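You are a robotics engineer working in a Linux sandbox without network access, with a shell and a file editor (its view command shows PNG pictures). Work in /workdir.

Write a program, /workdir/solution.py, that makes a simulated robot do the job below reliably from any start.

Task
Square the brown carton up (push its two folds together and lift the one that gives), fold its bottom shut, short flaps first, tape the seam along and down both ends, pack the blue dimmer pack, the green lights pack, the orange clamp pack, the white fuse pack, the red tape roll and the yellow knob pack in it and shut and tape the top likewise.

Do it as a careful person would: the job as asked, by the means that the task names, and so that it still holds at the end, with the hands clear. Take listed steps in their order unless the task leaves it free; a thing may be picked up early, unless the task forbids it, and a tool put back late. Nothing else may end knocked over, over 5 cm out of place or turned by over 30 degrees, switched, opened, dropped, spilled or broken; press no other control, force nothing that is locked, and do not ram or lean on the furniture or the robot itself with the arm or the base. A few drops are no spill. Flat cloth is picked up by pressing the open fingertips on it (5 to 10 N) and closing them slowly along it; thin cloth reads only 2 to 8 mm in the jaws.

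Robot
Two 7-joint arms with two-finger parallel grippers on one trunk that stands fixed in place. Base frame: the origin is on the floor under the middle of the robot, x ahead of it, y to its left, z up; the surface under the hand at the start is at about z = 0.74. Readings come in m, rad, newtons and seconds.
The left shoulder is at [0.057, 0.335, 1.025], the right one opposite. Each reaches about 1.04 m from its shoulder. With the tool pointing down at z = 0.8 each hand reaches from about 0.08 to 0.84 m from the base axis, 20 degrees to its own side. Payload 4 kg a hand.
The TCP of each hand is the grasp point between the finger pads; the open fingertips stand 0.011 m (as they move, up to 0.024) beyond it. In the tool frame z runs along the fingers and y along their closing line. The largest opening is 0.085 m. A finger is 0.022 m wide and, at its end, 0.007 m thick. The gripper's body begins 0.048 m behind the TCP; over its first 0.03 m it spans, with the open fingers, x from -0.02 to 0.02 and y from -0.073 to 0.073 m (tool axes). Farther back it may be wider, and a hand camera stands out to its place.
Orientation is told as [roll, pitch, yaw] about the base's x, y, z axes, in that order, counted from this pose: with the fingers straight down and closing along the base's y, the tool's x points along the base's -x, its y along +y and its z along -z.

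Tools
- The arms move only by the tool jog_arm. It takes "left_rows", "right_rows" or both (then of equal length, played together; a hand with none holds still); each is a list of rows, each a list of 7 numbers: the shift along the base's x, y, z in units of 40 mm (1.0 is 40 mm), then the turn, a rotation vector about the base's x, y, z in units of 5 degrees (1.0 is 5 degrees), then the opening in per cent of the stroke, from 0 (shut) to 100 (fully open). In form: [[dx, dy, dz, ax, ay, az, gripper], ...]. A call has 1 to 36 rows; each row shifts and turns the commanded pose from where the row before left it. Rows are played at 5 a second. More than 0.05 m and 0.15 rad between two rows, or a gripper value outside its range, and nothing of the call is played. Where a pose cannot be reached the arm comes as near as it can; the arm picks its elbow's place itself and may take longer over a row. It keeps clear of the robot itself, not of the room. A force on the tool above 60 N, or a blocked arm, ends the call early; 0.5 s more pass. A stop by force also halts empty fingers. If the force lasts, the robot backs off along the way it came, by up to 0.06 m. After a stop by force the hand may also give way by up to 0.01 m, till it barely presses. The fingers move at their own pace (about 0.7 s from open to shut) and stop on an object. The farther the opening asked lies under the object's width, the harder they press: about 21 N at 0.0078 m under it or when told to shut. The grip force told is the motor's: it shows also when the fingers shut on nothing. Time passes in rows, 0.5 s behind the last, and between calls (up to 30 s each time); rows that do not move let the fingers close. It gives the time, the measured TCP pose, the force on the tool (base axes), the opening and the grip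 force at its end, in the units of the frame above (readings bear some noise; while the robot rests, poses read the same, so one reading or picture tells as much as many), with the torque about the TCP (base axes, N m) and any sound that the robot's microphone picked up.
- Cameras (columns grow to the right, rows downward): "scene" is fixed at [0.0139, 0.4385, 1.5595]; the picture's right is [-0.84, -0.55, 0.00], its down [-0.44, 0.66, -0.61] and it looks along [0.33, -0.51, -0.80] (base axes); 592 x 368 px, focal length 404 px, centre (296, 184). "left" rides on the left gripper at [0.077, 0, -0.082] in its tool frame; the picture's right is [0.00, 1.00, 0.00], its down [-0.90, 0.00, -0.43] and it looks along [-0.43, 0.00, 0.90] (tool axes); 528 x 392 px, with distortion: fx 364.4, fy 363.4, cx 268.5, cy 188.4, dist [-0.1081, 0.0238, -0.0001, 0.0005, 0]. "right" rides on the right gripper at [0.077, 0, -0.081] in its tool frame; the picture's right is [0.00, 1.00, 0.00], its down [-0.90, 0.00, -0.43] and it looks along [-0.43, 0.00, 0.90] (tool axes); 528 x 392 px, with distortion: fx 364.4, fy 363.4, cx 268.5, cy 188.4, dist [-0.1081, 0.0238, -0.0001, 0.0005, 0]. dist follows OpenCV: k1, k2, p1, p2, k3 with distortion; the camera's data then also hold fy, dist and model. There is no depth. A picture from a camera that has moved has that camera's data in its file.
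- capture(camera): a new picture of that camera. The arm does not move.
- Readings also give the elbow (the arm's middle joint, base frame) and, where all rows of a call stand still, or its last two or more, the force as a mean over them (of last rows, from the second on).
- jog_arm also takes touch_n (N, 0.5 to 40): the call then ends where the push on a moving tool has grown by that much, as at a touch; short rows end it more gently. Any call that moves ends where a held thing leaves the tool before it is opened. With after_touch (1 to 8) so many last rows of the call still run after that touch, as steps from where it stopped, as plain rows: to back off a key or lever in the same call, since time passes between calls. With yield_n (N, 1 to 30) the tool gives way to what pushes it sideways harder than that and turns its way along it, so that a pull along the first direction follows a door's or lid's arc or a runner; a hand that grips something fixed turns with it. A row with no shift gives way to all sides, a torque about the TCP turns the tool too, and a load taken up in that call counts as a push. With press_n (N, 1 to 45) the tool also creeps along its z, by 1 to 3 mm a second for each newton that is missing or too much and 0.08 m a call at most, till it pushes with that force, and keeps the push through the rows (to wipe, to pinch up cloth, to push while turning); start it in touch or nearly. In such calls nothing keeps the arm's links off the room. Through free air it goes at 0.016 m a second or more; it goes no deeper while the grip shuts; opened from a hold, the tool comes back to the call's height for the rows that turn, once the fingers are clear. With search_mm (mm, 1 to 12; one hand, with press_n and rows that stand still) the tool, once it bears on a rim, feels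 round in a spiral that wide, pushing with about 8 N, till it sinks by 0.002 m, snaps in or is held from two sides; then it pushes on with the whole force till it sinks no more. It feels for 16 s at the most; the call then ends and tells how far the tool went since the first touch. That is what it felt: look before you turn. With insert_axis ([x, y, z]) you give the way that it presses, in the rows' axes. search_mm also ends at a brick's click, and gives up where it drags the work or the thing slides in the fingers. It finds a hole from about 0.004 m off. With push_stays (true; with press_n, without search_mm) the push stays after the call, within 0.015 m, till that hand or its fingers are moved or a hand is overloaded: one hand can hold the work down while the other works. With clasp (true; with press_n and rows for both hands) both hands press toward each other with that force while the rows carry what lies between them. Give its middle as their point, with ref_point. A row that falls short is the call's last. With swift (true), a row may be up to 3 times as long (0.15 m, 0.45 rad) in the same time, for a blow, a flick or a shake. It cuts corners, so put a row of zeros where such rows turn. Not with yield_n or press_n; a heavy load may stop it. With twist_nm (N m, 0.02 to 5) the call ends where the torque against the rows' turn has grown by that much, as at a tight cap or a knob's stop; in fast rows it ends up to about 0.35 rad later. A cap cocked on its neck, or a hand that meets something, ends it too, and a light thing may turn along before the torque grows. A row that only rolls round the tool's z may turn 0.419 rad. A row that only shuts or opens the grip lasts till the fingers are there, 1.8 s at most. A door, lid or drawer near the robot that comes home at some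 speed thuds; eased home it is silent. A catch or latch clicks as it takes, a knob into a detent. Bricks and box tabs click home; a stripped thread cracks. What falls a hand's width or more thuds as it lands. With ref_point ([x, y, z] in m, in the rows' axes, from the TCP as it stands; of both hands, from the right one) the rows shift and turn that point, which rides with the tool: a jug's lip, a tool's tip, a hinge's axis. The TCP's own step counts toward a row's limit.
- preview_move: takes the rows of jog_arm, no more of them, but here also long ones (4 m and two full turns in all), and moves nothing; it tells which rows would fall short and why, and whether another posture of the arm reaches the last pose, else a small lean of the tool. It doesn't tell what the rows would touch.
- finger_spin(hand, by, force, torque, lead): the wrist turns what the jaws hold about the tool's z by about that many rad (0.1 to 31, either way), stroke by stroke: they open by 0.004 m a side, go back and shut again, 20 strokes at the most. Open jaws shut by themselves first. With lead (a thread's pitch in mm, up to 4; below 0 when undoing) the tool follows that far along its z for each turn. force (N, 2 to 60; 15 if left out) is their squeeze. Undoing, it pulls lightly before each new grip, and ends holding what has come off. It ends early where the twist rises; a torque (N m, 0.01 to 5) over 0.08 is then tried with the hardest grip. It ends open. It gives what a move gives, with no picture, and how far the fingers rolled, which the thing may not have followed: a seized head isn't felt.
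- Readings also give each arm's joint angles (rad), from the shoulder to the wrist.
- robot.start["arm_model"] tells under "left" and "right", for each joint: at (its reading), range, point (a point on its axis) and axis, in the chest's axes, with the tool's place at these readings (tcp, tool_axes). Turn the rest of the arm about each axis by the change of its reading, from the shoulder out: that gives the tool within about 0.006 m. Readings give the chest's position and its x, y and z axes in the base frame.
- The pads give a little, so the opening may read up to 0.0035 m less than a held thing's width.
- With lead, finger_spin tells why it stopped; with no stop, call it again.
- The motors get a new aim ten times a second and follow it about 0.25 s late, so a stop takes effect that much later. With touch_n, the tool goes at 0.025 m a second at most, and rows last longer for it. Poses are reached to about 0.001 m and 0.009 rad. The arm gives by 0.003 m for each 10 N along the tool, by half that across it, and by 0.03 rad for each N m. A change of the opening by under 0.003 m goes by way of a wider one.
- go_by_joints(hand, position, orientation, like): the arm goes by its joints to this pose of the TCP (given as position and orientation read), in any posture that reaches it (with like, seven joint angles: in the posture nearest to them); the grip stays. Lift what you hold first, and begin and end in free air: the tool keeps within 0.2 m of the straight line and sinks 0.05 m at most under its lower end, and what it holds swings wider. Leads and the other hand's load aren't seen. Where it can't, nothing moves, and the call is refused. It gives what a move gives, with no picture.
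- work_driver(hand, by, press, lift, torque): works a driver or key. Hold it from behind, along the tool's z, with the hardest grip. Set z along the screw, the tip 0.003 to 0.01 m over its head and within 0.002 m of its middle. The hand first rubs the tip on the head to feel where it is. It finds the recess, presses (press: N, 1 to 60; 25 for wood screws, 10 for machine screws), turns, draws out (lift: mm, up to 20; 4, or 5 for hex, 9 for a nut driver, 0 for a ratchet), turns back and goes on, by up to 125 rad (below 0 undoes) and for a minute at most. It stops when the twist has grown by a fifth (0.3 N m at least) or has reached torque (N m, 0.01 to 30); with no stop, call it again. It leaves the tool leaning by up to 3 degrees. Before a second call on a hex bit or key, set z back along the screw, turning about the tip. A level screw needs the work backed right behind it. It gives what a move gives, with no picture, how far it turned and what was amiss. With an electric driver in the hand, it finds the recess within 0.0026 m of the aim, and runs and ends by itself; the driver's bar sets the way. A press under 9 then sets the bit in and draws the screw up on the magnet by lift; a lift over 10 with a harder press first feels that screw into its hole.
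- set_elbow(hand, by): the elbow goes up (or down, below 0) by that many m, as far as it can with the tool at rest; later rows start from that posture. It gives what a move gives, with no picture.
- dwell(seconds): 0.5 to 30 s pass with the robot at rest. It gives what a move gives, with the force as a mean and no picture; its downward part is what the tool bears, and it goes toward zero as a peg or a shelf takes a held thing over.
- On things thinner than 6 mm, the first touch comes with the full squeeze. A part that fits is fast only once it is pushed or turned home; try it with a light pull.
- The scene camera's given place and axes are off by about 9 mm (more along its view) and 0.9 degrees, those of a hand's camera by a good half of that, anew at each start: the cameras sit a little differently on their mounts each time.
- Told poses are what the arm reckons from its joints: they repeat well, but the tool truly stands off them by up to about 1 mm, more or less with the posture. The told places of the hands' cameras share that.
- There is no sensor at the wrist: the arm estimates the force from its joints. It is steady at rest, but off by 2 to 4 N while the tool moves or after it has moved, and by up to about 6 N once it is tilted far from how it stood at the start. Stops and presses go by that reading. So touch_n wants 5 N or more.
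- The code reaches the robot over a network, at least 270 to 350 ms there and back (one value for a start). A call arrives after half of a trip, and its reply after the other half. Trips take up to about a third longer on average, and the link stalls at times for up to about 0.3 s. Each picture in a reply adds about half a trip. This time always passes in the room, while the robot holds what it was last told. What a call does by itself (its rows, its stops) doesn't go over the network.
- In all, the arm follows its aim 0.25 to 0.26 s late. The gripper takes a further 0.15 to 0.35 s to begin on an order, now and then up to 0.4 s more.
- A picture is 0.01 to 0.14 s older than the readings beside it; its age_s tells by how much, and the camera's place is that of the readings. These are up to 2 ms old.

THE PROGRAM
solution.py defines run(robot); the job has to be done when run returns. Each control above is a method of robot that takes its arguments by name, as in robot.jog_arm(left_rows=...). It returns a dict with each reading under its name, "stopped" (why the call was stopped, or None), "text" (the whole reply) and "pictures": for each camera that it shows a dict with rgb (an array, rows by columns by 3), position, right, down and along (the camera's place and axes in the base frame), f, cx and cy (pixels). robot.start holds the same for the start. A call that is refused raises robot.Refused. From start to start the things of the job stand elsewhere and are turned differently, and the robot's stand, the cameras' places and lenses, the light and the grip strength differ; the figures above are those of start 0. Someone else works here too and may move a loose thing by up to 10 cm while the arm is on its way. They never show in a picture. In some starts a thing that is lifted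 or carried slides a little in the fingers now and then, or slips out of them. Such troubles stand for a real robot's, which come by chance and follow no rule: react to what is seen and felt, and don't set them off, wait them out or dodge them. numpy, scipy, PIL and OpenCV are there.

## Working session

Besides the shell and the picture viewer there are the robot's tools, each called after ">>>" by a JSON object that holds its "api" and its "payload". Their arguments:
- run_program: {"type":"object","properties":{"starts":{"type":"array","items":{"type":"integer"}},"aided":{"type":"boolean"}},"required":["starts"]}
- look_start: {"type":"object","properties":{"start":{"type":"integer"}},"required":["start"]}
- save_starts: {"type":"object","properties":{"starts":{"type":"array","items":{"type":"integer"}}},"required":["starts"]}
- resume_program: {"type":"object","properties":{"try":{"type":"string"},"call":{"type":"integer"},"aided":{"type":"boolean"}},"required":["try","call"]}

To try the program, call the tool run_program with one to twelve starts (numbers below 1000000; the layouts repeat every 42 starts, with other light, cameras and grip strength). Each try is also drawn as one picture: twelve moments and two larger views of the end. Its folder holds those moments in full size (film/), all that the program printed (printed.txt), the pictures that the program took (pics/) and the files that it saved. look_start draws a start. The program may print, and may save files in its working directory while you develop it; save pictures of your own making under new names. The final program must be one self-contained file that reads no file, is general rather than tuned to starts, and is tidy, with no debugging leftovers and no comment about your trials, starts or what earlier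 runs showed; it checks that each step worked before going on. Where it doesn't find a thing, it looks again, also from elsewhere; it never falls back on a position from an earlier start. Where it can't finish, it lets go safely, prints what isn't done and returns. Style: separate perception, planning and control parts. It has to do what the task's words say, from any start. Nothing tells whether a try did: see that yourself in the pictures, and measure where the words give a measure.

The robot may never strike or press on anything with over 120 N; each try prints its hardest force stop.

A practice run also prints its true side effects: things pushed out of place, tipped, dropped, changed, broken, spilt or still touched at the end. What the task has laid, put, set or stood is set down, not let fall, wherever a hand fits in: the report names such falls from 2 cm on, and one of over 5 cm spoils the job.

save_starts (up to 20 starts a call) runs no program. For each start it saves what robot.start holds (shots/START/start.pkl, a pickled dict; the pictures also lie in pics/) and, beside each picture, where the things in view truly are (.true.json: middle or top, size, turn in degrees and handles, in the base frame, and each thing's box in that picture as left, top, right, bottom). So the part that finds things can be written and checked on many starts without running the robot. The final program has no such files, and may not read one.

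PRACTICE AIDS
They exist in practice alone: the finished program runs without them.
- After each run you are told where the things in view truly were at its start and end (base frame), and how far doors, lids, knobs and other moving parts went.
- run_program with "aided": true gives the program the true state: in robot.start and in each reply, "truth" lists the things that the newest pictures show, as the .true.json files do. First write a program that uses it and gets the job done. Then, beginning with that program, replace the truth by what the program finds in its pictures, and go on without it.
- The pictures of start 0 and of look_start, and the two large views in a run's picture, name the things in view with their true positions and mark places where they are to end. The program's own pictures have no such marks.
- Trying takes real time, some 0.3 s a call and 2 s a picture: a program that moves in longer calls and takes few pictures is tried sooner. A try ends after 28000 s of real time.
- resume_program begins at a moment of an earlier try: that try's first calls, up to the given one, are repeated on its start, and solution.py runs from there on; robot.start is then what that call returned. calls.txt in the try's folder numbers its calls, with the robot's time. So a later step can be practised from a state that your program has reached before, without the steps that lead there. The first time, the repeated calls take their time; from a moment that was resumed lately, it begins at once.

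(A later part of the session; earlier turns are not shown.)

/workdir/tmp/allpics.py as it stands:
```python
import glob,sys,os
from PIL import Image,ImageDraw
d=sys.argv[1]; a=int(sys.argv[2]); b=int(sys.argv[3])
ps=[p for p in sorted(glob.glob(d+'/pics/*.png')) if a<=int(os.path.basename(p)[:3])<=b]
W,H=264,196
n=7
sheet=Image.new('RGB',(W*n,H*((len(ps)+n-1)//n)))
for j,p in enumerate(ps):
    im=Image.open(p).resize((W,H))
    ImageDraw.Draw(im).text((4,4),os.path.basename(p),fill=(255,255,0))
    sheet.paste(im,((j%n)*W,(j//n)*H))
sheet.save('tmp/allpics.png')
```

>>> {"api": "run_program", "payload": {"starts": [253,255,258,261,263,266,270,274,278,283,285,293]}}

```text
start 253: the program ran to its end; ended at 1030 s after 307 calls; force stops 0; side effects: none; picture: runs/079_start253/film.png
truly, at the start (base frame, m): brown carton middle [0.42, -0.225, 0.742], turned -90.0 degrees; blue dimmer pack middle [0.449, -0.003, 0.771], turned -176.0 degrees; brown carton inside top [0.375, -0.225, 0.813], turned -90.0 degrees; green lights pack middle [0.343, -0.007, 0.771], turned -180.0 degrees; orange clamp pack middle [0.445, 0.097, 0.766], turned 179.0 degrees; white fuse pack middle [0.339, 0.093, 0.762], turned -174.0 degrees; red tape roll middle [0.441, 0.195, 0.76], turned -178.0 degrees; yellow knob pack middle [0.335, 0.191, 0.765], turned 178.0 degrees; brown carton back top flap middle [0.506, -0.365, 0.751], turned to 0.0 degrees (shut 90.0, open 0.0); brown carton back wall middle [0.42, -0.365, 0.751], turned to 178.0 degrees (shut 90.0, open 0.0); carton leaflet middle [0.71, -0.295, 0.873], turned -90.0 degrees; brown carton back bottom flap middle [0.334, -0.365, 0.751], turned to 0.0 degrees (shut 90.0, open 0.0); brown carton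 front top flap middle [0.506, -0.225, 0.742], turned to 0.0 degrees (shut 90.0, open 0.0); brown carton left top flap middle [0.502, -0.195, 0.748], turned to 0.0 degrees (shut 90.0, open 0.0); brown carton left wall middle [0.42, -0.195, 0.748], turned to 2.0 degrees (shut 90.0, open 0.0); goods board middle [0.393, 0.095, 0.745], turned -178.0 degrees
truly, at the end (base frame, m): brown carton middle [0.36, -0.189, 0.792], turned 45.0 degrees; blue tape gun middle [0.451, -0.623, 0.769], turned 0.0 degrees
truly, parts that move: brown carton back top flap turns from 90 (shut) to 0 (open) degrees: 0 at the start, -19.2 to 90.2 on the way, 90.1 at the end; brown carton back wall turns from 90 (shut) to 0 (open) degrees: 178 at the start, 45 to 178 on the way, 89.8 at the end; brown carton back bottom flap turns from 90 (shut) to 0 (open) degrees: 0 at the start, -21.1 to 90.3 on the way, 90 at the end; brown carton front top flap turns from 90 (shut) to 0 (open) degrees: 0 at the start, -20.7 to 90.3 on the way, 90.3 at the end; brown carton left top flap turns from 90 (shut) to 0 (open) degrees: 0 at the start, 0 to 106.7 on the way, 90 at the end; brown carton left wall turns from 90 (shut) to 0 (open) degrees: 2 at the start, 2 to 135 on the way, 90.2 at the end; brown carton front bottom flap turns from 90 (shut) to 0 (open) degrees: 0 at the start, -20.8 to 90.4 on the way, 90 at the end; brown carton left bottom flap turns from 90 (shut) to 0 (open) degrees: 0 at the start, 0 to 162.1 on the way, 89.7 at the end
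The carton is packed, shut and taped.

start 255: the simulator could not run this start; take another

start 258: the program ran to its end; ended at 1150 s after 318 calls; force stops 0; side effects: none; picture: runs/079_start258/film.png
truly, at the start (base frame, m): brown carton middle [0.462, -0.147, 0.742], turned -104.0 degrees; blue dimmer pack middle [0.59, 0.192, 0.771], turned -88.0 degrees; brown carton inside top [0.419, -0.136, 0.813], turned -104.0 degrees; green lights pack middle [0.59, 0.086, 0.771], turned -92.0 degrees; orange clamp pack middle [0.49, 0.192, 0.766], turned -93.0 degrees; white fuse pack middle [0.49, 0.086, 0.762], turned -86.0 degrees; red tape roll middle [0.392, 0.192, 0.76], turned -90.0 degrees; yellow knob pack middle [0.392, 0.086, 0.765], turned -94.0 degrees; goods board middle [0.49, 0.14, 0.745], turned -90.0 degrees; brown carton back top flap middle [0.513, -0.303, 0.751], turned to 0.0 degrees (shut 90.0, open 0.0); brown carton back wall middle [0.429, -0.283, 0.751], turned to 178.0 degrees (shut 90.0, open 0.0); brown carton front top flap middle [0.546, -0.167, 0.742], turned to 0.0 degrees (shut 90.0, open 0.0); brown carton left top flap middle [0.55, -0.137, 0.748], turned to 0.0 degrees (shut 90.0, open 0.0); brown carton left wall middle [0.47, -0.118, 0.748], turned to 2.0 degrees (shut 90.0, open 0.0); brown carton back bottom flap middle [0.345, -0.263, 0.751], turned to 0.0 degrees (shut 90.0, open 0.0); carton leaflet middle [0.758, -0.208, 0.873], turned -85.0 degrees
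truly, at the end (base frame, m): brown carton middle [0.391, -0.094, 0.792], turned 45.0 degrees; blue tape gun middle [0.499, -0.521, 0.769], turned 4.0 degrees
truly, parts that move: brown carton back top flap turns from 90 (shut) to 0 (open) degrees: 0 at the start, -20.2 to 90.5 on the way, 90.1 at the end; brown carton back wall turns from 90 (shut) to 0 (open) degrees: 178 at the start, 45 to 178 on the way, 89.3 at the end; brown carton front top flap turns from 90 (shut) to 0 (open) degrees: 0 at the start, -20.7 to 90.4 on the way, 90.3 at the end; brown carton left top flap turns from 90 (shut) to 0 (open) degrees: 0 at the start, 0 to 106.7 on the way, 90 at the end; brown carton left wall turns from 90 (shut) to 0 (open) degrees: 2 at the start, 2 to 135 on the way, 90.7 at the end; brown carton back bottom flap turns from 90 (shut) to 0 (open) degrees: 0 at the start, -21 to 90.4 on the way, 90 at the end; brown carton left bottom flap turns from 90 (shut) to 0 (open) degrees: 0 at the start, 0 to 142.1 on the way, 89.7 at the end; brown carton front bottom flap turns from 90 (shut) to 0 (open) degrees: 0 at the start, -19.2 to 90.6 on the way, 90 at the end
The carton is packed, shut and taped.

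start 261: the program ran to its end; ended at 1044 s after 308 calls; force stops 0; side effects: none; picture: runs/079_start261/film.png
truly, at the start (base frame, m): brown carton middle [0.411, -0.164, 0.742], turned -86.0 degrees; blue dimmer pack middle [0.54, 0.192, 0.771], turned -88.0 degrees; brown carton inside top [0.366, -0.168, 0.813], turned -86.0 degrees; green lights pack middle [0.54, 0.086, 0.771], turned -92.0 degrees; orange clamp pack middle [0.44, 0.192, 0.766], turned -93.0 degrees; white fuse pack middle [0.44, 0.086, 0.762], turned -86.0 degrees; red tape roll middle [0.342, 0.192, 0.76], turned -90.0 degrees; yellow knob pack middle [0.342, 0.086, 0.765], turned -94.0 degrees; goods board middle [0.44, 0.14, 0.745], turned -90.0 degrees; brown carton back top flap middle [0.507, -0.298, 0.751], turned to 0.0 degrees (shut 90.0, open 0.0); brown carton back wall middle [0.421, -0.304, 0.751], turned to 178.0 degrees (shut 90.0, open 0.0); brown carton front top flap middle [0.497, -0.158, 0.742], turned to 0.0 degrees (shut 90.0, open 0.0); brown carton left top flap middle [0.491, -0.128, 0.748], turned to 0.0 degrees (shut 90.0, open 0.0); carton leaflet middle [0.708, -0.195, 0.873], turned -87.0 degrees; brown carton left wall middle [0.409, -0.134, 0.748], turned to 2.0 degrees (shut 90.0, open 0.0); brown carton back bottom flap middle [0.335, -0.31, 0.751], turned to 0.0 degrees (shut 90.0, open 0.0)
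truly, at the end (base frame, m): brown carton middle [0.411, -0.088, 0.792], turned 39.0 degrees; blue tape gun middle [0.441, -0.562, 0.769], turned 11.0 degrees; goods board middle [0.44, 0.14, 0.745], turned -90.0 degrees; blue t-shirt middle [0.702, 0.384, 0.788], its own corners (two of the hem, then the upper outer ends) [[0.694, 0.478, 0.748], [0.721, 0.373, 0.746], [0.573, 0.464, 0.756], [0.762, 0.453, 0.745]], the middle of its top edge [0.67, 0.273, 0.748], 12% lying open
truly, parts that move: brown carton back top flap turns from 90 (shut) to 0 (open) degrees: 0 at the start, -19 to 90.3 on the way, 90.2 at the end; brown carton back wall turns from 90 (shut) to 0 (open) degrees: 178 at the start, 45 to 178 on the way, 89.6 at the end; brown carton front top flap turns from 90 (shut) to 0 (open) degrees: 0 at the start, -20.5 to 90.3 on the way, 90.3 at the end; brown carton left top flap turns from 90 (shut) to 0 (open) degrees: 0 at the start, 0 to 106.7 on the way, 90 at the end; brown carton left wall turns from 90 (shut) to 0 (open) degrees: 2 at the start, 2 to 135 on the way, 90.4 at the end; brown carton back bottom flap turns from 90 (shut) to 0 (open) degrees: 0 at the start, -21.4 to 90.4 on the way, 90 at the end; brown carton left bottom flap turns from 90 (shut) to 0 (open) degrees: 0 at the start, 0 to 163.1 on the way, 89.7 at the end; brown carton front bottom flap turns from 90 (shut) to 0 (open) degrees: 0 at the start, -21.3 to 90.4 on the way, 90 at the end
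The carton is packed, shut and taped.

start 263: the program ran to its end; ended at 1051 s after 315 calls; force stops 0; side effects: none; picture: runs/079_start263/film.png
truly, at the start (base frame, m): brown carton middle [0.364, -0.23, 0.742], turned -85.0 degrees; blue dimmer pack middle [0.49, 0.092, 0.771], turned -88.0 degrees; brown carton inside top [0.319, -0.234, 0.813], turned -85.0 degrees; green lights pack middle [0.49, -0.014, 0.771], turned -92.0 degrees; orange clamp pack middle [0.39, 0.092, 0.766], turned -93.0 degrees; white fuse pack middle [0.39, -0.014, 0.762], turned -86.0 degrees; red tape roll middle [0.292, 0.092, 0.76], turned -90.0 degrees; yellow knob pack middle [0.292, -0.014, 0.765], turned -94.0 degrees; carton leaflet middle [0.65, -0.291, 0.873], turned -86.0 degrees; brown carton back top flap middle [0.462, -0.363, 0.751], turned to 0.0 degrees (shut 90.0, open 0.0); goods board middle [0.39, 0.04, 0.745], turned -90.0 degrees; brown carton back wall middle [0.376, -0.37, 0.751], turned to 178.0 degrees (shut 90.0, open 0.0); brown carton front top flap middle [0.45, -0.223, 0.742], turned to 0.0 degrees (shut 90.0, open 0.0); brown carton left top flap middle [0.444, -0.193, 0.748], turned to 0.0 degrees (shut 90.0, open 0.0); brown carton back bottom flap middle [0.29, -0.377, 0.751], turned to 0.0 degrees (shut 90.0, open 0.0); brown carton left wall middle [0.361, -0.2, 0.748], turned to 2.0 degrees (shut 90.0, open 0.0)
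truly, at the end (base frame, m): brown carton middle [0.349, -0.189, 0.792], turned 45.0 degrees; blue tape gun middle [0.4, -0.637, 0.769], turned -7.0 degrees
truly, parts that move: brown carton back top flap turns from 90 (shut) to 0 (open) degrees: 0 at the start, -20.1 to 90.2 on the way, 90 at the end; brown carton back wall turns from 90 (shut) to 0 (open) degrees: 178 at the start, 45 to 178 on the way, 89.8 at the end; brown carton front top flap turns from 90 (shut) to 0 (open) degrees: 0 at the start, -20.7 to 90.3 on the way, 90.3 at the end; brown carton left top flap turns from 90 (shut) to 0 (open) degrees: 0 at the start, 0 to 106.7 on the way, 90 at the end; brown carton back bottom flap turns from 90 (shut) to 0 (open) degrees: 0 at the start, -20.7 to 90.5 on the way, 90 at the end; brown carton left wall turns from 90 (shut) to 0 (open) degrees: 2 at the start, 2 to 135 on the way, 90.2 at the end; brown carton left bottom flap turns from 90 (shut) to 0 (open) degrees: 0 at the start, 0 to 157 on the way, 89.7 at the end; brown carton front bottom flap turns from 90 (shut) to 0 (open) degrees: 0 at the start, -21.6 to 90.6 on the way, 90 at the end
The carton is packed, shut and taped.

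start 266: the program ran to its end; ended at 1004 s after 308 calls; force stops 1, the hardest at 60 N; side effects: none; picture: runs/079_start266/film.png
truly, at the start (base frame, m): brown carton middle [0.405, -0.139, 0.742], turned -86.0 degrees; blue dimmer pack middle [0.49, 0.142, 0.771], turned -88.0 degrees; brown carton inside top [0.361, -0.142, 0.813], turned -86.0 degrees; green lights pack middle [0.49, 0.036, 0.771], turned -92.0 degrees; orange clamp pack middle [0.39, 0.142, 0.766], turned -93.0 degrees; white fuse pack middle [0.39, 0.036, 0.762], turned -86.0 degrees; red tape roll middle [0.292, 0.142, 0.76], turned -90.0 degrees; yellow knob pack middle [0.292, 0.036, 0.765], turned -94.0 degrees; carton leaflet middle [0.66, -0.245, 0.873], turned -90.0 degrees; brown carton back top flap middle [0.5, -0.273, 0.751], turned to 0.0 degrees (shut 90.0, open 0.0); brown carton back wall middle [0.414, -0.279, 0.751], turned to 178.0 degrees (shut 90.0, open 0.0); blue t-shirt middle [0.652, 0.333, 0.788], its own corners (two of the hem, then the upper outer ends) [[0.644, 0.428, 0.748], [0.671, 0.323, 0.746], [0.523, 0.414, 0.756], [0.712, 0.403, 0.745]], the middle of its top edge [0.62, 0.223, 0.748], 12% lying open; grey laundry basket middle [0.63, 0.325, 0.785], turned -180.0 degrees; goods board middle [0.39, 0.09, 0.745], turned -90.0 degrees; brown carton back bottom flap middle [0.327, -0.284, 0.751], turned to 0.0 degrees (shut 90.0, open 0.0); brown carton front top flap middle [0.491, -0.134, 0.742], turned to 0.0 degrees (shut 90.0, open 0.0)
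truly, at the end (base frame, m): brown carton middle [0.37, -0.141, 0.792], turned 45.0 degrees; blue tape gun middle [0.403, -0.576, 0.769], turned -1.0 degrees
truly, parts that move: brown carton back top flap turns from 90 (shut) to 0 (open) degrees: 0 at the start, -19.9 to 90.3 on the way, 90.2 at the end; brown carton back wall turns from 90 (shut) to 0 (open) degrees: 178 at the start, 45 to 178 on the way, 90.2 at the end; brown carton back bottom flap turns from 90 (shut) to 0 (open) degrees: 0 at the start, -21.1 to 90.4 on the way, 90 at the end; brown carton front top flap turns from 90 (shut) to 0 (open) degrees: 0 at the start, -18.6 to 90.3 on the way, 90.3 at the end; brown carton left wall turns from 90 (shut) to 0 (open) degrees: 2 at the start, 2 to 135 on the way, 89.8 at the end; brown carton left bottom flap turns from 90 (shut) to 0 (open) degrees: 0 at the start, 0 to 154 on the way, 89.7 at the end; brown carton front bottom flap turns from 90 (shut) to 0 (open) degrees: 0 at the start, -20.3 to 90.5 on the way, 90 at the end; brown carton left top flap turns from 90 (shut) to 0 (open) degrees: 0 at the start, 0 to 106.7 on the way, 90 at the end
Trying again to square the carton up: an arm was stopped: stopped in row 6 (right hand): the force on the tool passed its limit at 60 N (the readings are from after the stop); the commanded pose is now the measured one.
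The carton is packed, shut and taped.

start 270: the program ran to its end; ended at 1138 s after 337 calls; force stops 0; side effects: none; picture: runs/079_start270/film.png
truly, at the start (base frame, m): brown carton middle [0.411, -0.148, 0.742], turned -72.0 degrees; blue dimmer pack middle [0.54, 0.192, 0.771], turned -88.0 degrees; brown carton inside top [0.369, -0.162, 0.813], turned -72.0 degrees; green lights pack middle [0.54, 0.086, 0.771], turned -92.0 degrees; orange clamp pack middle [0.44, 0.192, 0.766], turned -93.0 degrees; white fuse pack middle [0.44, 0.086, 0.762], turned -86.0 degrees; red tape roll middle [0.342, 0.192, 0.76], turned -90.0 degrees; yellow knob pack middle [0.342, 0.086, 0.765], turned -94.0 degrees; goods board middle [0.44, 0.14, 0.745], turned -90.0 degrees; brown carton back wall middle [0.454, -0.281, 0.751], turned to 178.0 degrees (shut 90.0, open 0.0); brown carton back top flap middle [0.537, -0.254, 0.751], turned to 0.0 degrees (shut 90.0, open 0.0); brown carton back bottom flap middle [0.372, -0.308, 0.751], turned to 0.0 degrees (shut 90.0, open 0.0); carton leaflet middle [0.707, -0.17, 0.873], turned -93.0 degrees; brown carton front top flap middle [0.493, -0.121, 0.742], turned to 0.0 degrees (shut 90.0, open 0.0); brown carton left wall middle [0.402, -0.119, 0.748], turned to 2.0 degrees (shut 90.0, open 0.0); brown carton left top flap middle [0.48, -0.094, 0.748], turned to 0.0 degrees (shut 90.0, open 0.0)
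truly, at the end (base frame, m): brown carton middle [0.403, -0.061, 0.792], turned 40.0 degrees; blue tape gun middle [0.443, -0.546, 0.769], turned -12.0 degrees; goods board middle [0.44, 0.14, 0.745], turned -90.0 degrees
truly, parts that move: brown carton back wall turns from 90 (shut) to 0 (open) degrees: 178 at the start, 45 to 178 on the way, 90.6 at the end; brown carton back top flap turns from 90 (shut) to 0 (open) degrees: 0 at the start, -19.7 to 90.2 on the way, 90 at the end; brown carton back bottom flap turns from 90 (shut) to 0 (open) degrees: 0 at the start, -20.6 to 90.4 on the way, 90 at the end; brown carton front top flap turns from 90 (shut) to 0 (open) degrees: 0 at the start, -19.1 to 90.3 on the way, 90.3 at the end; brown carton left wall turns from 90 (shut) to 0 (open) degrees: 2 at the start, 2 to 135 on the way, 89.4 at the end; brown carton left top flap turns from 90 (shut) to 0 (open) degrees: 0 at the start, 0 to 106.7 on the way, 90 at the end; brown carton left bottom flap turns from 90 (shut) to 0 (open) degrees: 0 at the start, 0 to 160.6 on the way, 89.7 at the end; brown carton front bottom flap turns from 90 (shut) to 0 (open) degrees: 0 at the start, -20.6 to 90.5 on the way, 90 at the end
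Trying again to pack the white fuse pack: the fingers meet something on their way down.
The carton is packed, shut and taped.

start 274: the program ran to its end; ended at 1184 s after 342 calls; force stops 0; side effects: none; picture: runs/079_start274/film.png
truly, at the start (base frame, m): brown carton middle [0.349, -0.276, 0.742], turned -80.0 degrees; blue dimmer pack middle [0.49, 0.042, 0.771], turned -88.0 degrees; brown carton inside top [0.305, -0.283, 0.813], turned -80.0 degrees; green lights pack middle [0.49, -0.064, 0.771], turned -92.0 degrees; orange clamp pack middle [0.39, 0.042, 0.766], turned -93.0 degrees; white fuse pack middle [0.39, -0.064, 0.762], turned -86.0 degrees; red tape roll middle [0.292, 0.042, 0.76], turned -90.0 degrees; yellow knob pack middle [0.292, -0.064, 0.765], turned -94.0 degrees; carton leaflet middle [0.673, -0.346, 0.873], turned -89.0 degrees; brown carton back top flap middle [0.457, -0.399, 0.751], turned to 0.0 degrees (shut 90.0, open 0.0); goods board middle [0.39, -0.01, 0.745], turned -90.0 degrees; blue tape gun middle [0.409, -0.671, 0.769], turned -14.0 degrees; brown carton back wall middle [0.372, -0.414, 0.751], turned to 178.0 degrees (shut 90.0, open 0.0); brown carton front top flap middle [0.434, -0.261, 0.742], turned to 0.0 degrees (shut 90.0, open 0.0); brown carton back bottom flap middle [0.287, -0.428, 0.751], turned to 0.0 degrees (shut 90.0, open 0.0); brown carton left top flap middle [0.425, -0.232, 0.748], turned to 0.0 degrees (shut 90.0, open 0.0)
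truly, at the end (base frame, m): brown carton middle [0.327, -0.219, 0.792], turned 45.0 degrees; blue tape gun middle [0.403, -0.666, 0.769], turned -15.0 degrees; brown carton left top flap middle [0.332, -0.316, 0.839], turned to 90.0 degrees (shut 90.0, open 0.0)
truly, parts that move: brown carton back top flap turns from 90 (shut) to 0 (open) degrees: 0 at the start, -20.1 to 90.6 on the way, 89.9 at the end; brown carton back wall turns from 90 (shut) to 0 (open) degrees: 178 at the start, 45 to 178 on the way, 90.4 at the end; brown carton front top flap turns from 90 (shut) to 0 (open) degrees: 0 at the start, -19.4 to 90.3 on the way, 90.3 at the end; brown carton back bottom flap turns from 90 (shut) to 0 (open) degrees: 0 at the start, -21.5 to 90.4 on the way, 90 at the end; brown carton left top flap turns from 90 (shut) to 0 (open) degrees: 0 at the start, 0 to 106.8 on the way, 90 at the end; brown carton left wall turns from 90 (shut) to 0 (open) degrees: 2 at the start, 2 to 135 on the way, 89.6 at the end; brown carton front bottom flap turns from 90 (shut) to 0 (open) degrees: 0 at the start, -20.3 to 90.4 on the way, 90 at the end; brown carton left bottom flap turns from 90 (shut) to 0 (open) degrees: 0 at the start, 0 to 144.5 on the way, 89.7 at the end
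The carton is packed, shut and taped.

start 278: the simulator could not run this start; take another

start 283: the program ran to its end; ended at 624 s after 184 calls; force stops 0; side effects: none; picture: runs/079_start283/film.png
truly, at the start (base frame, m): brown carton middle [0.341, -0.068, 0.742], turned -100.0 degrees; blue dimmer pack middle [0.48, 0.241, 0.771], turned -89.0 degrees; brown carton inside top [0.297, -0.06, 0.813], turned -100.0 degrees; green lights pack middle [0.479, 0.135, 0.771], turned -93.0 degrees; white fuse pack middle [0.379, 0.136, 0.762], turned -87.0 degrees; yellow knob pack middle [0.281, 0.137, 0.765], turned -95.0 degrees; carton leaflet middle [0.654, -0.159, 0.873], turned -93.0 degrees; blue t-shirt middle [0.652, 0.433, 0.788], its own corners (two of the hem, then the upper outer ends) [[0.644, 0.528, 0.748], [0.671, 0.423, 0.746], [0.523, 0.514, 0.756], [0.712, 0.503, 0.745]], the middle of its top edge [0.62, 0.323, 0.748], 12% lying open; grey laundry basket middle [0.63, 0.425, 0.785], turned -180.0 degrees; brown carton left top flap middle [0.427, -0.053, 0.748], turned to 0.0 degrees (shut 90.0, open 0.0); brown carton front top flap middle [0.425, -0.084, 0.742], turned to 0.0 degrees (shut 90.0, open 0.0); goods board middle [0.379, 0.19, 0.745], turned -91.0 degrees; brown carton back top flap middle [0.4, -0.221, 0.751], turned to 0.0 degrees (shut 90.0, open 0.0); brown carton left wall middle [0.346, -0.039, 0.748], turned to 2.0 degrees (shut 90.0, open 0.0); brown carton back wall middle [0.315, -0.206, 0.751], turned to 178.0 degrees (shut 90.0, open 0.0); brown carton left bottom flap middle [0.265, -0.024, 0.748], turned to 0.0 degrees (shut 90.0, open 0.0)
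truly, at the end (base frame, m): brown carton middle [0.259, -0.191, 0.885], turned -112.0 degrees; blue dimmer pack middle [0.48, 0.241, 0.771], turned -89.0 degrees; brown carton inside top [0.301, -0.207, 0.814], turned -112.0 degrees; green lights pack middle [0.479, 0.135, 0.771], turned -93.0 degrees; orange clamp pack middle [0.38, 0.242, 0.766], turned -94.0 degrees; white fuse pack middle [0.379, 0.136, 0.762], turned -87.0 degrees; red tape roll middle [0.282, 0.243, 0.76], turned -91.0 degrees; yellow knob pack middle [0.281, 0.137, 0.765], turned -95.0 degrees; brown carton right bottom flap middle [0.276, -0.27, 0.813], turned to 91.4 degrees (shut 90.0, open 0.0); brown carton front bottom flap middle [0.306, -0.209, 0.85], turned to 90.5 degrees (shut 90.0, open 0.0); brown carton right wall middle [0.221, -0.286, 0.814], turned to 88.8 degrees (shut 90.0, open 0.0); goods board middle [0.379, 0.19, 0.745], turned -91.0 degrees; brown carton front top flap middle [0.179, -0.158, 0.886], turned to -1.0 degrees (shut 90.0, open 0.0); blue t-shirt middle [0.652, 0.433, 0.788], its own corners (two of the hem, then the upper outer ends) [[0.644, 0.528, 0.748], [0.671, 0.423, 0.746], [0.523, 0.514, 0.756], [0.712, 0.503, 0.745]], the middle of its top edge [0.62, 0.323, 0.748], 12% lying open; grey laundry basket middle [0.63, 0.425, 0.785], turned -180.0 degrees; brown carton back bottom flap middle [0.305, -0.212, 0.777], turned to 90.3 degrees (shut 90.0, open 0.0)
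truly, parts that move: brown carton left top flap turns from 90 (shut) to 0 (open) degrees: 0 at the start, 0 to 0 on the way, 0 at the end; brown carton front top flap turns from 90 (shut) to 0 (open) degrees: 0 at the start, -1 to 0.9 on the way, -1 at the end; brown carton back top flap turns from 90 (shut) to 0 (open) degrees: 0 at the start, -0.2 to 1.2 on the way, 1.2 at the end; brown carton left wall turns from 90 (shut) to 0 (open) degrees: 2 at the start, 2 to 135 on the way, 88.8 at the end; brown carton back wall turns from 90 (shut) to 0 (open) degrees: 178 at the start, 45 to 178 on the way, 91.2 at the end; brown carton left bottom flap turns from 90 (shut) to 0 (open) degrees: 0 at the start, 0 to 155.8 on the way, 92.7 at the end; brown carton front bottom flap turns from 90 (shut) to 0 (open) degrees: 0 at the start, -20.5 to 90.5 on the way, 90.5 at the end; brown carton back bottom flap turns from 90 (shut) to 0 (open) degrees: 0 at the start, -22.5 to 90.4 on the way, 90.3 at the end
A move was cut short: an arm was stopped: stopped in row 32 (right hand): the arm was blocked (upper arm on something outside); the commanded pose is now the measured one.
Trying again to tape the bottom: an arm was stopped: stopped (right hand): the held thing left the tool; the commanded pose is now the measured one.
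Trying again to tape the bottom: the carton is not to be seen as it should be.
Trying again to tape the bottom: the arms find no way to do it.
Trying again to tape the bottom: the arms find no way to do it.
Could not tape the bottom: the arms find no way to do it. Not done: tape the bottom; put the tape gun aside; turn the carton over; pack the blue dimmer pack; pack the green lights pack; pack the orange clamp pack; pack the white fuse pack; pack the red tape roll; pack the yellow knob pack; fold the short top flaps; fold the long top flaps; tape the top; put the tape gun back; take the hands away.

start 285: the program ran to its end; ended at 1015 s after 308 calls; force stops 0; side effects: none; picture: runs/079_start285/film.png
truly, at the start (base frame, m): brown carton middle [0.469, -0.225, 0.742], turned -76.0 degrees; blue dimmer pack middle [0.406, 0.168, 0.771], turned -3.0 degrees; brown carton inside top [0.426, -0.236, 0.813], turned -76.0 degrees; green lights pack middle [0.511, 0.159, 0.771], turned -7.0 degrees; orange clamp pack middle [0.397, 0.068, 0.766], turned -8.0 degrees; white fuse pack middle [0.503, 0.059, 0.762], turned -1.0 degrees; red tape roll middle [0.389, -0.029, 0.76], turned -5.0 degrees; yellow knob pack middle [0.494, -0.039, 0.765], turned -9.0 degrees; brown carton back wall middle [0.504, -0.36, 0.751], turned to 178.0 degrees (shut 90.0, open 0.0); brown carton left wall middle [0.462, -0.196, 0.748], turned to 2.0 degrees (shut 90.0, open 0.0); brown carton back bottom flap middle [0.42, -0.382, 0.751], turned to 0.0 degrees (shut 90.0, open 0.0); brown carton front bottom flap middle [0.386, -0.246, 0.742], turned to 0.0 degrees (shut 90.0, open 0.0); brown carton left bottom flap middle [0.382, -0.216, 0.748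], turned to 0.0 degrees (shut 90.0, open 0.0); goods board middle [0.449, 0.064, 0.745], turned -5.0 degrees; brown carton back top flap middle [0.588, -0.339, 0.751], turned to 0.0 degrees (shut 90.0, open 0.0); brown carton left top flap middle [0.542, -0.175, 0.748], turned to 0.0 degrees (shut 90.0, open 0.0)
truly, at the end (base frame, m): brown carton middle [0.471, -0.147, 0.792], turned 25.0 degrees; blue tape gun middle [0.502, -0.607, 0.769], turned -1.0 degrees
truly, parts that move: brown carton back wall turns from 90 (shut) to 0 (open) degrees: 178 at the start, 45 to 178 on the way, 89.5 at the end; brown carton left wall turns from 90 (shut) to 0 (open) degrees: 2 at the start, 2 to 135 on the way, 90.5 at the end; brown carton back bottom flap turns from 90 (shut) to 0 (open) degrees: 0 at the start, -21.2 to 90.3 on the way, 90 at the end; brown carton front bottom flap turns from 90 (shut) to 0 (open) degrees: 0 at the start, -20.9 to 90.4 on the way, 90 at the end; brown carton left bottom flap turns from 90 (shut) to 0 (open) degrees: 0 at the start, 0 to 143.9 on the way, 89.7 at the end; brown carton back top flap turns from 90 (shut) to 0 (open) degrees: 0 at the start, -20.5 to 90.2 on the way, 90 at the end; brown carton left top flap turns from 90 (shut) to 0 (open) degrees: 0 at the start, 0 to 106.7 on the way, 90 at the end; brown carton front top flap turns from 90 (shut) to 0 (open) degrees: 0 at the start, -19.7 to 90.3 on the way, 90.3 at the end
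The carton is packed, shut and taped.

start 293: the program ran to its end; ended at 1078 s after 337 calls; force stops 0; side effects: none; picture: runs/079_start293/film.png
truly, at the start (base frame, m): brown carton middle [0.42, -0.125, 0.742], turned -90.0 degrees; blue dimmer pack middle [0.54, 0.192, 0.771], turned -88.0 degrees; brown carton inside top [0.375, -0.125, 0.813], turned -90.0 degrees; green lights pack middle [0.54, 0.086, 0.771], turned -92.0 degrees; orange clamp pack middle [0.44, 0.192, 0.766], turned -93.0 degrees; white fuse pack middle [0.44, 0.086, 0.762], turned -86.0 degrees; red tape roll middle [0.342, 0.192, 0.76], turned -90.0 degrees; yellow knob pack middle [0.342, 0.086, 0.765], turned -94.0 degrees; goods board middle [0.44, 0.14, 0.745], turned -90.0 degrees; brown carton back top flap middle [0.506, -0.265, 0.751], turned to 0.0 degrees (shut 90.0, open 0.0); brown carton back wall middle [0.42, -0.265, 0.751], turned to 178.0 degrees (shut 90.0, open 0.0); carton leaflet middle [0.71, -0.195, 0.873], turned -90.0 degrees; grey laundry basket middle [0.68, 0.375, 0.785], turned -180.0 degrees; blue t-shirt middle [0.702, 0.384, 0.788], its own corners (two of the hem, then the upper outer ends) [[0.694, 0.478, 0.748], [0.721, 0.373, 0.746], [0.573, 0.464, 0.756], [0.762, 0.453, 0.745]], the middle of its top edge [0.67, 0.273, 0.748], 12% lying open; brown carton back bottom flap middle [0.334, -0.265, 0.751], turned to 0.0 degrees (shut 90.0, open 0.0); brown carton front top flap middle [0.506, -0.125, 0.742], turned to 0.0 degrees (shut 90.0, open 0.0)
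truly, at the end (base frame, m): brown carton middle [0.407, -0.089, 0.792], turned 40.0 degrees; blue tape gun middle [0.451, -0.525, 0.769], turned 0.0 degrees; goods board middle [0.44, 0.14, 0.745], turned -90.0 degrees
truly, parts that move: brown carton back top flap turns from 90 (shut) to 0 (open) degrees: 0 at the start, -20.3 to 90.3 on the way, 90 at the end; brown carton back wall turns from 90 (shut) to 0 (open) degrees: 178 at the start, 45 to 178 on the way, 89.1 at the end; brown carton back bottom flap turns from 90 (shut) to 0 (open) degrees: 0 at the start, -21.1 to 90.4 on the way, 90 at the end; brown carton front top flap turns from 90 (shut) to 0 (open) degrees: 0 at the start, -20.4 to 90.4 on the way, 90.3 at the end; brown carton left bottom flap turns from 90 (shut) to 0 (open) degrees: 0 at the start, 0 to 152.3 on the way, 89.7 at the end; brown carton left wall turns from 90 (shut) to 0 (open) degrees: 2 at the start, 2 to 135 on the way, 90.9 at the end; brown carton front bottom flap turns from 90 (shut) to 0 (open) degrees: 0 at the start, -19.3 to 90.5 on the way, 90 at the end; brown carton left top flap turns from 90 (shut) to 0 (open) degrees: 0 at the start, 0 to 106.7 on the way, 90 at the end
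Trying again to pack the green lights pack: the left hand has lost its hold.
The carton is packed, shut and taped.
```

View /workdir/runs/079_start283/film.png

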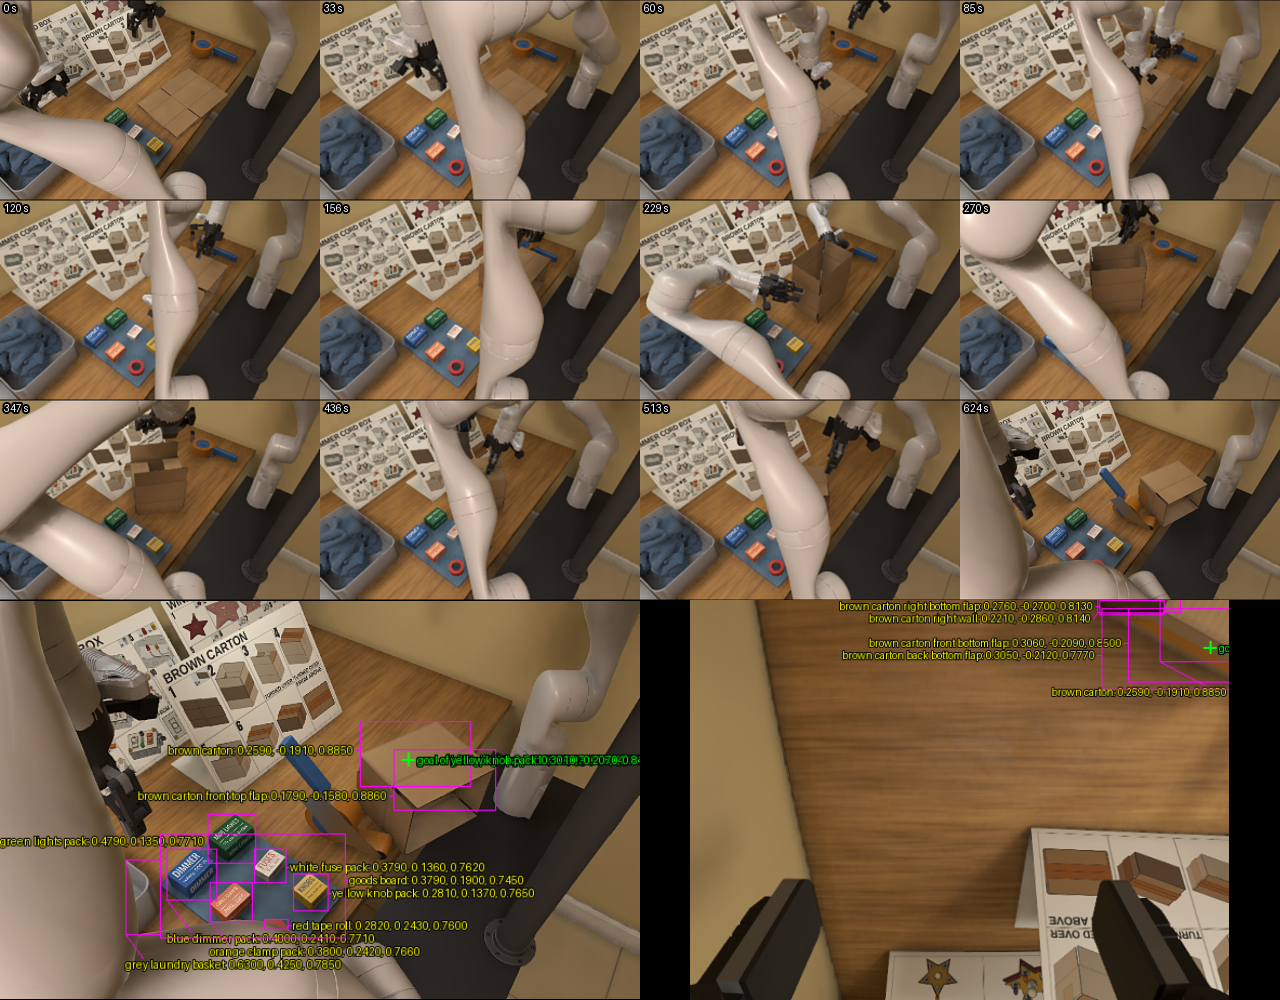

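```bash
cd /workdir; cp solution.py old/final79.py; sed -n 105,184p runs/079_start283/calls.txt | cut -c1-200; python3 tmp/allpics.py runs/079_start283 100 400; sed -n 470,560p src/f_steps.py
```

```text
105 346.7 s jog_arm
106 347.6 s capture
107 356.3 s jog_arm
108 356.8 s capture
109 357.4 s capture
110 360.4 s jog_arm
111 363.6 s jog_arm
112 368.2 s jog_arm
113 373.2 s jog_arm
114 376.9 s jog_arm
115 377.4 s capture
116 383.5 s jog_arm
117 384.0 s capture
118 388.6 s jog_arm
119 389.5 s capture
120 391.6 s jog_arm
121 393.8 s jog_arm
122 395.6 s jog_arm
123 398.6 s jog_arm
124 400.2 s jog_arm
125 402.6 s jog_arm
126 406.0 s go_by_joints
127 409.0 s go_by_joints
128 410.9 s jog_arm
129 415.2 s go_by_joints
130 419.3 s go_by_joints
131 420.5 s jog_arm
132 421.0 s capture
133 423.9 s jog_arm
134 427.1 s jog_arm
135 429.1 s jog_arm
136 430.3 s jog_arm
137 435.5 s jog_arm
138 437.4 s jog_arm
139 439.9 s jog_arm
140 441.8 s set_elbow
141 450.0 s jog_arm
142 452.4 s jog_arm
143 455.0 s go_by_joints
144 457.4 s jog_arm
145 460.1 s jog_arm
146 465.9 s jog_arm
147 468.7 s jog_arm
148 470.8 s jog_arm
149 480.2 s jog_arm
150 480.7 s capture
151 485.0 s jog_arm
152 485.8 s capture
153 489.4 s jog_arm
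154 491.6 s jog_arm
155 493.4 s jog_arm
156 496.1 s jog_arm
157 497.5 s jog_arm
158 500.1 s jog_arm
159 504.2 s jog_arm
160 507.6 s go_by_joints
161 510.3 s go_by_joints
162 513.1 s go_by_joints
163 516.3 s go_by_joints
164 519.3 s jog_arm
165 519.8 s capture
166 525.2 s jog_arm
167 525.7 s capture
168 532.1 s jog_arm
169 532.7 s capture
170 543.3 s jog_arm
171 544.1 s capture
172 562.7 s jog_arm
173 563.2 s capture
174 570.8 s jog_arm
175 571.3 s capture
176 580.9 s jog_arm
177 585.7 s jog_arm
178 591.0 s jog_arm
179 596.8 s jog_arm
180 611.4 s jog_arm
181 613.6 s jog_arm
182 616.2 s jog_arm
183 618.3 s jog_arm
184 623.5 s jog_arm
        report(arms, 'long')
        arms.follow({**left, **right}, 'back', 0.12).play()

    # -------- the tape

    def take_gun(self):
        """If the gun has slipped away before, it is still to go back where it lay at first."""
        arms, slipped = self.arms, self.slipped(GUN)
        home = self.loan.home if slipped else self.poses[GUN.name]
        if slipped:
            self.search(GUN)
        else:
            self.find(GUN, ('right',))
        try:
            ways = self.reach_for(GUN, lambda pose: placed(taking_gun(), pose), ('tape gun', 'table'), GUN_OPENING, ('right',))
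        except NoWay:
            self.draw_gun(home, 0.12 if slipped else 0.04)
            raise
        self.grip(ways, HANDLE, HANDLE - 0.0035)
        home = home if slipped else self.poses[GUN.name]
        self.loan = Loan(GUN, home, laying_gun().at(home), GUN_OPENING)
        arms.follow(ways, 'swivel', 0.05).play()
        arms.grasp('right', HANDLE)
        arms.follow(ways, 'lift', 0.1).play()
        report(arms, 'lifted')
        self.room.drop(GUN.name)
        arms.load['right'] = GUN_LOAD

    def draw_gun(self, toward, far):
        """Draw a gun that can't be taken up where it lies some way toward a better place."""
        arms, pose = self.arms, self.poses[GUN.name]
        goal = blend(pose, toward, far / max(far, offset(pose, toward)))
        ways = self.reach_for(GUN, lambda pose: drawing_gun(pose, goal), ('tape gun', 'table'), GUN_OPENING)
        hand, = ways
        try:
            self.grip(ways, HANDLE)
            arms.follow(ways, 'draw', 0.05, 0.3).follow(ways, 'land', 0.04).play()
            report(arms, 'drawn')
            self.note(GUN, goal)
        finally:
            arms.release(hand, GUN_OPENING)
        arms.follow(ways, 'clear').play()

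    def press_on(self, goal, inward, lag):
        """Move the gun to `goal`, and on till its roller lags so far behind its aim. Returns the extra shift."""
        extra = 0.0
        for _ in range(TRIES):
            self.arms.move({'right': shifted(goal, inward * extra)}, 0.03)
            missing = lag - self.arms.lag('right', place(inverse(GUN_GRIP))) @ inward
            say('lag', round(lag - missing, 4), round(extra, 4))
            if abs(missing) < 0.0015:
                break
            extra = np.clip(extra + missing, -0.006, 0.012)
        return frame(inward * extra)

    def run_tape(self, hold, gun):
        """The left hand holds the flaps down ahead of the gun at first, and steadies the carton behind it later."""
        arms, box = self.arms, self.box
        along, across = box[:3, 0], box[:3, 1]
        middle, near = gun.then
        arms.move({'left': hold['press'][0]}, 0.06)
        report(arms, 'straddled')
        arms.move({'right': gun['beside']}, 0.08)
        arms.heard.clear()
        extra = self.press_on(gun['press'][0], -along, 0.0095)
        report(arms, 'far')
        arms.add({'right': extra @ gun['leg']}, 0.04).add({'right': extra @ gun['corner']}, 0.03).move({'right': gun['along']}, 0.05)
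        report(arms, 'half')
        arms.add({'left': [raised(arms.aim['left'], 0.035), shifted(raised(arms.aim['left'], 0.06), across * 0.18)]}, 0.15)
        arms.set_elbow_for('right', middle, ('carton',))
        arms.move({'right': middle['along']}, 0.05, 0.3)
        report(arms, 'along')
        arms.set_elbow_for('right', near, ('carton',))
        steady = self.approach(placed(steadying(), box), ('carton',), HOLD_OPENING)
        arms.follow(steady, 'press', 0.05).play()
        report(arms, 'steadied')
        arms.move({'right': near['corner']}, 0.03)
        extra = self.press_on(near['press'][0], along, 0.006)
        report(arms, 'near')
        arms.move({'right': extra @ near['leg']}, 0.03)
        report(arms, 'leg')
        say('HEARD', ''.join(sound[0] for sound in arms.heard))
        arms.heard.clear()
        for pose in near['cut']:
            if 'snap' not in arms.heard:
                arms.move({'right': extra @ pose}, 0.03, 0.2)
                report(arms, 'cut')
        arms.add({'right': near['leave']}, 0.06).follow(steady, 'hover', 0.1).play()
        say('HEARD', arms.heard)

    def tape(self, thing):
```

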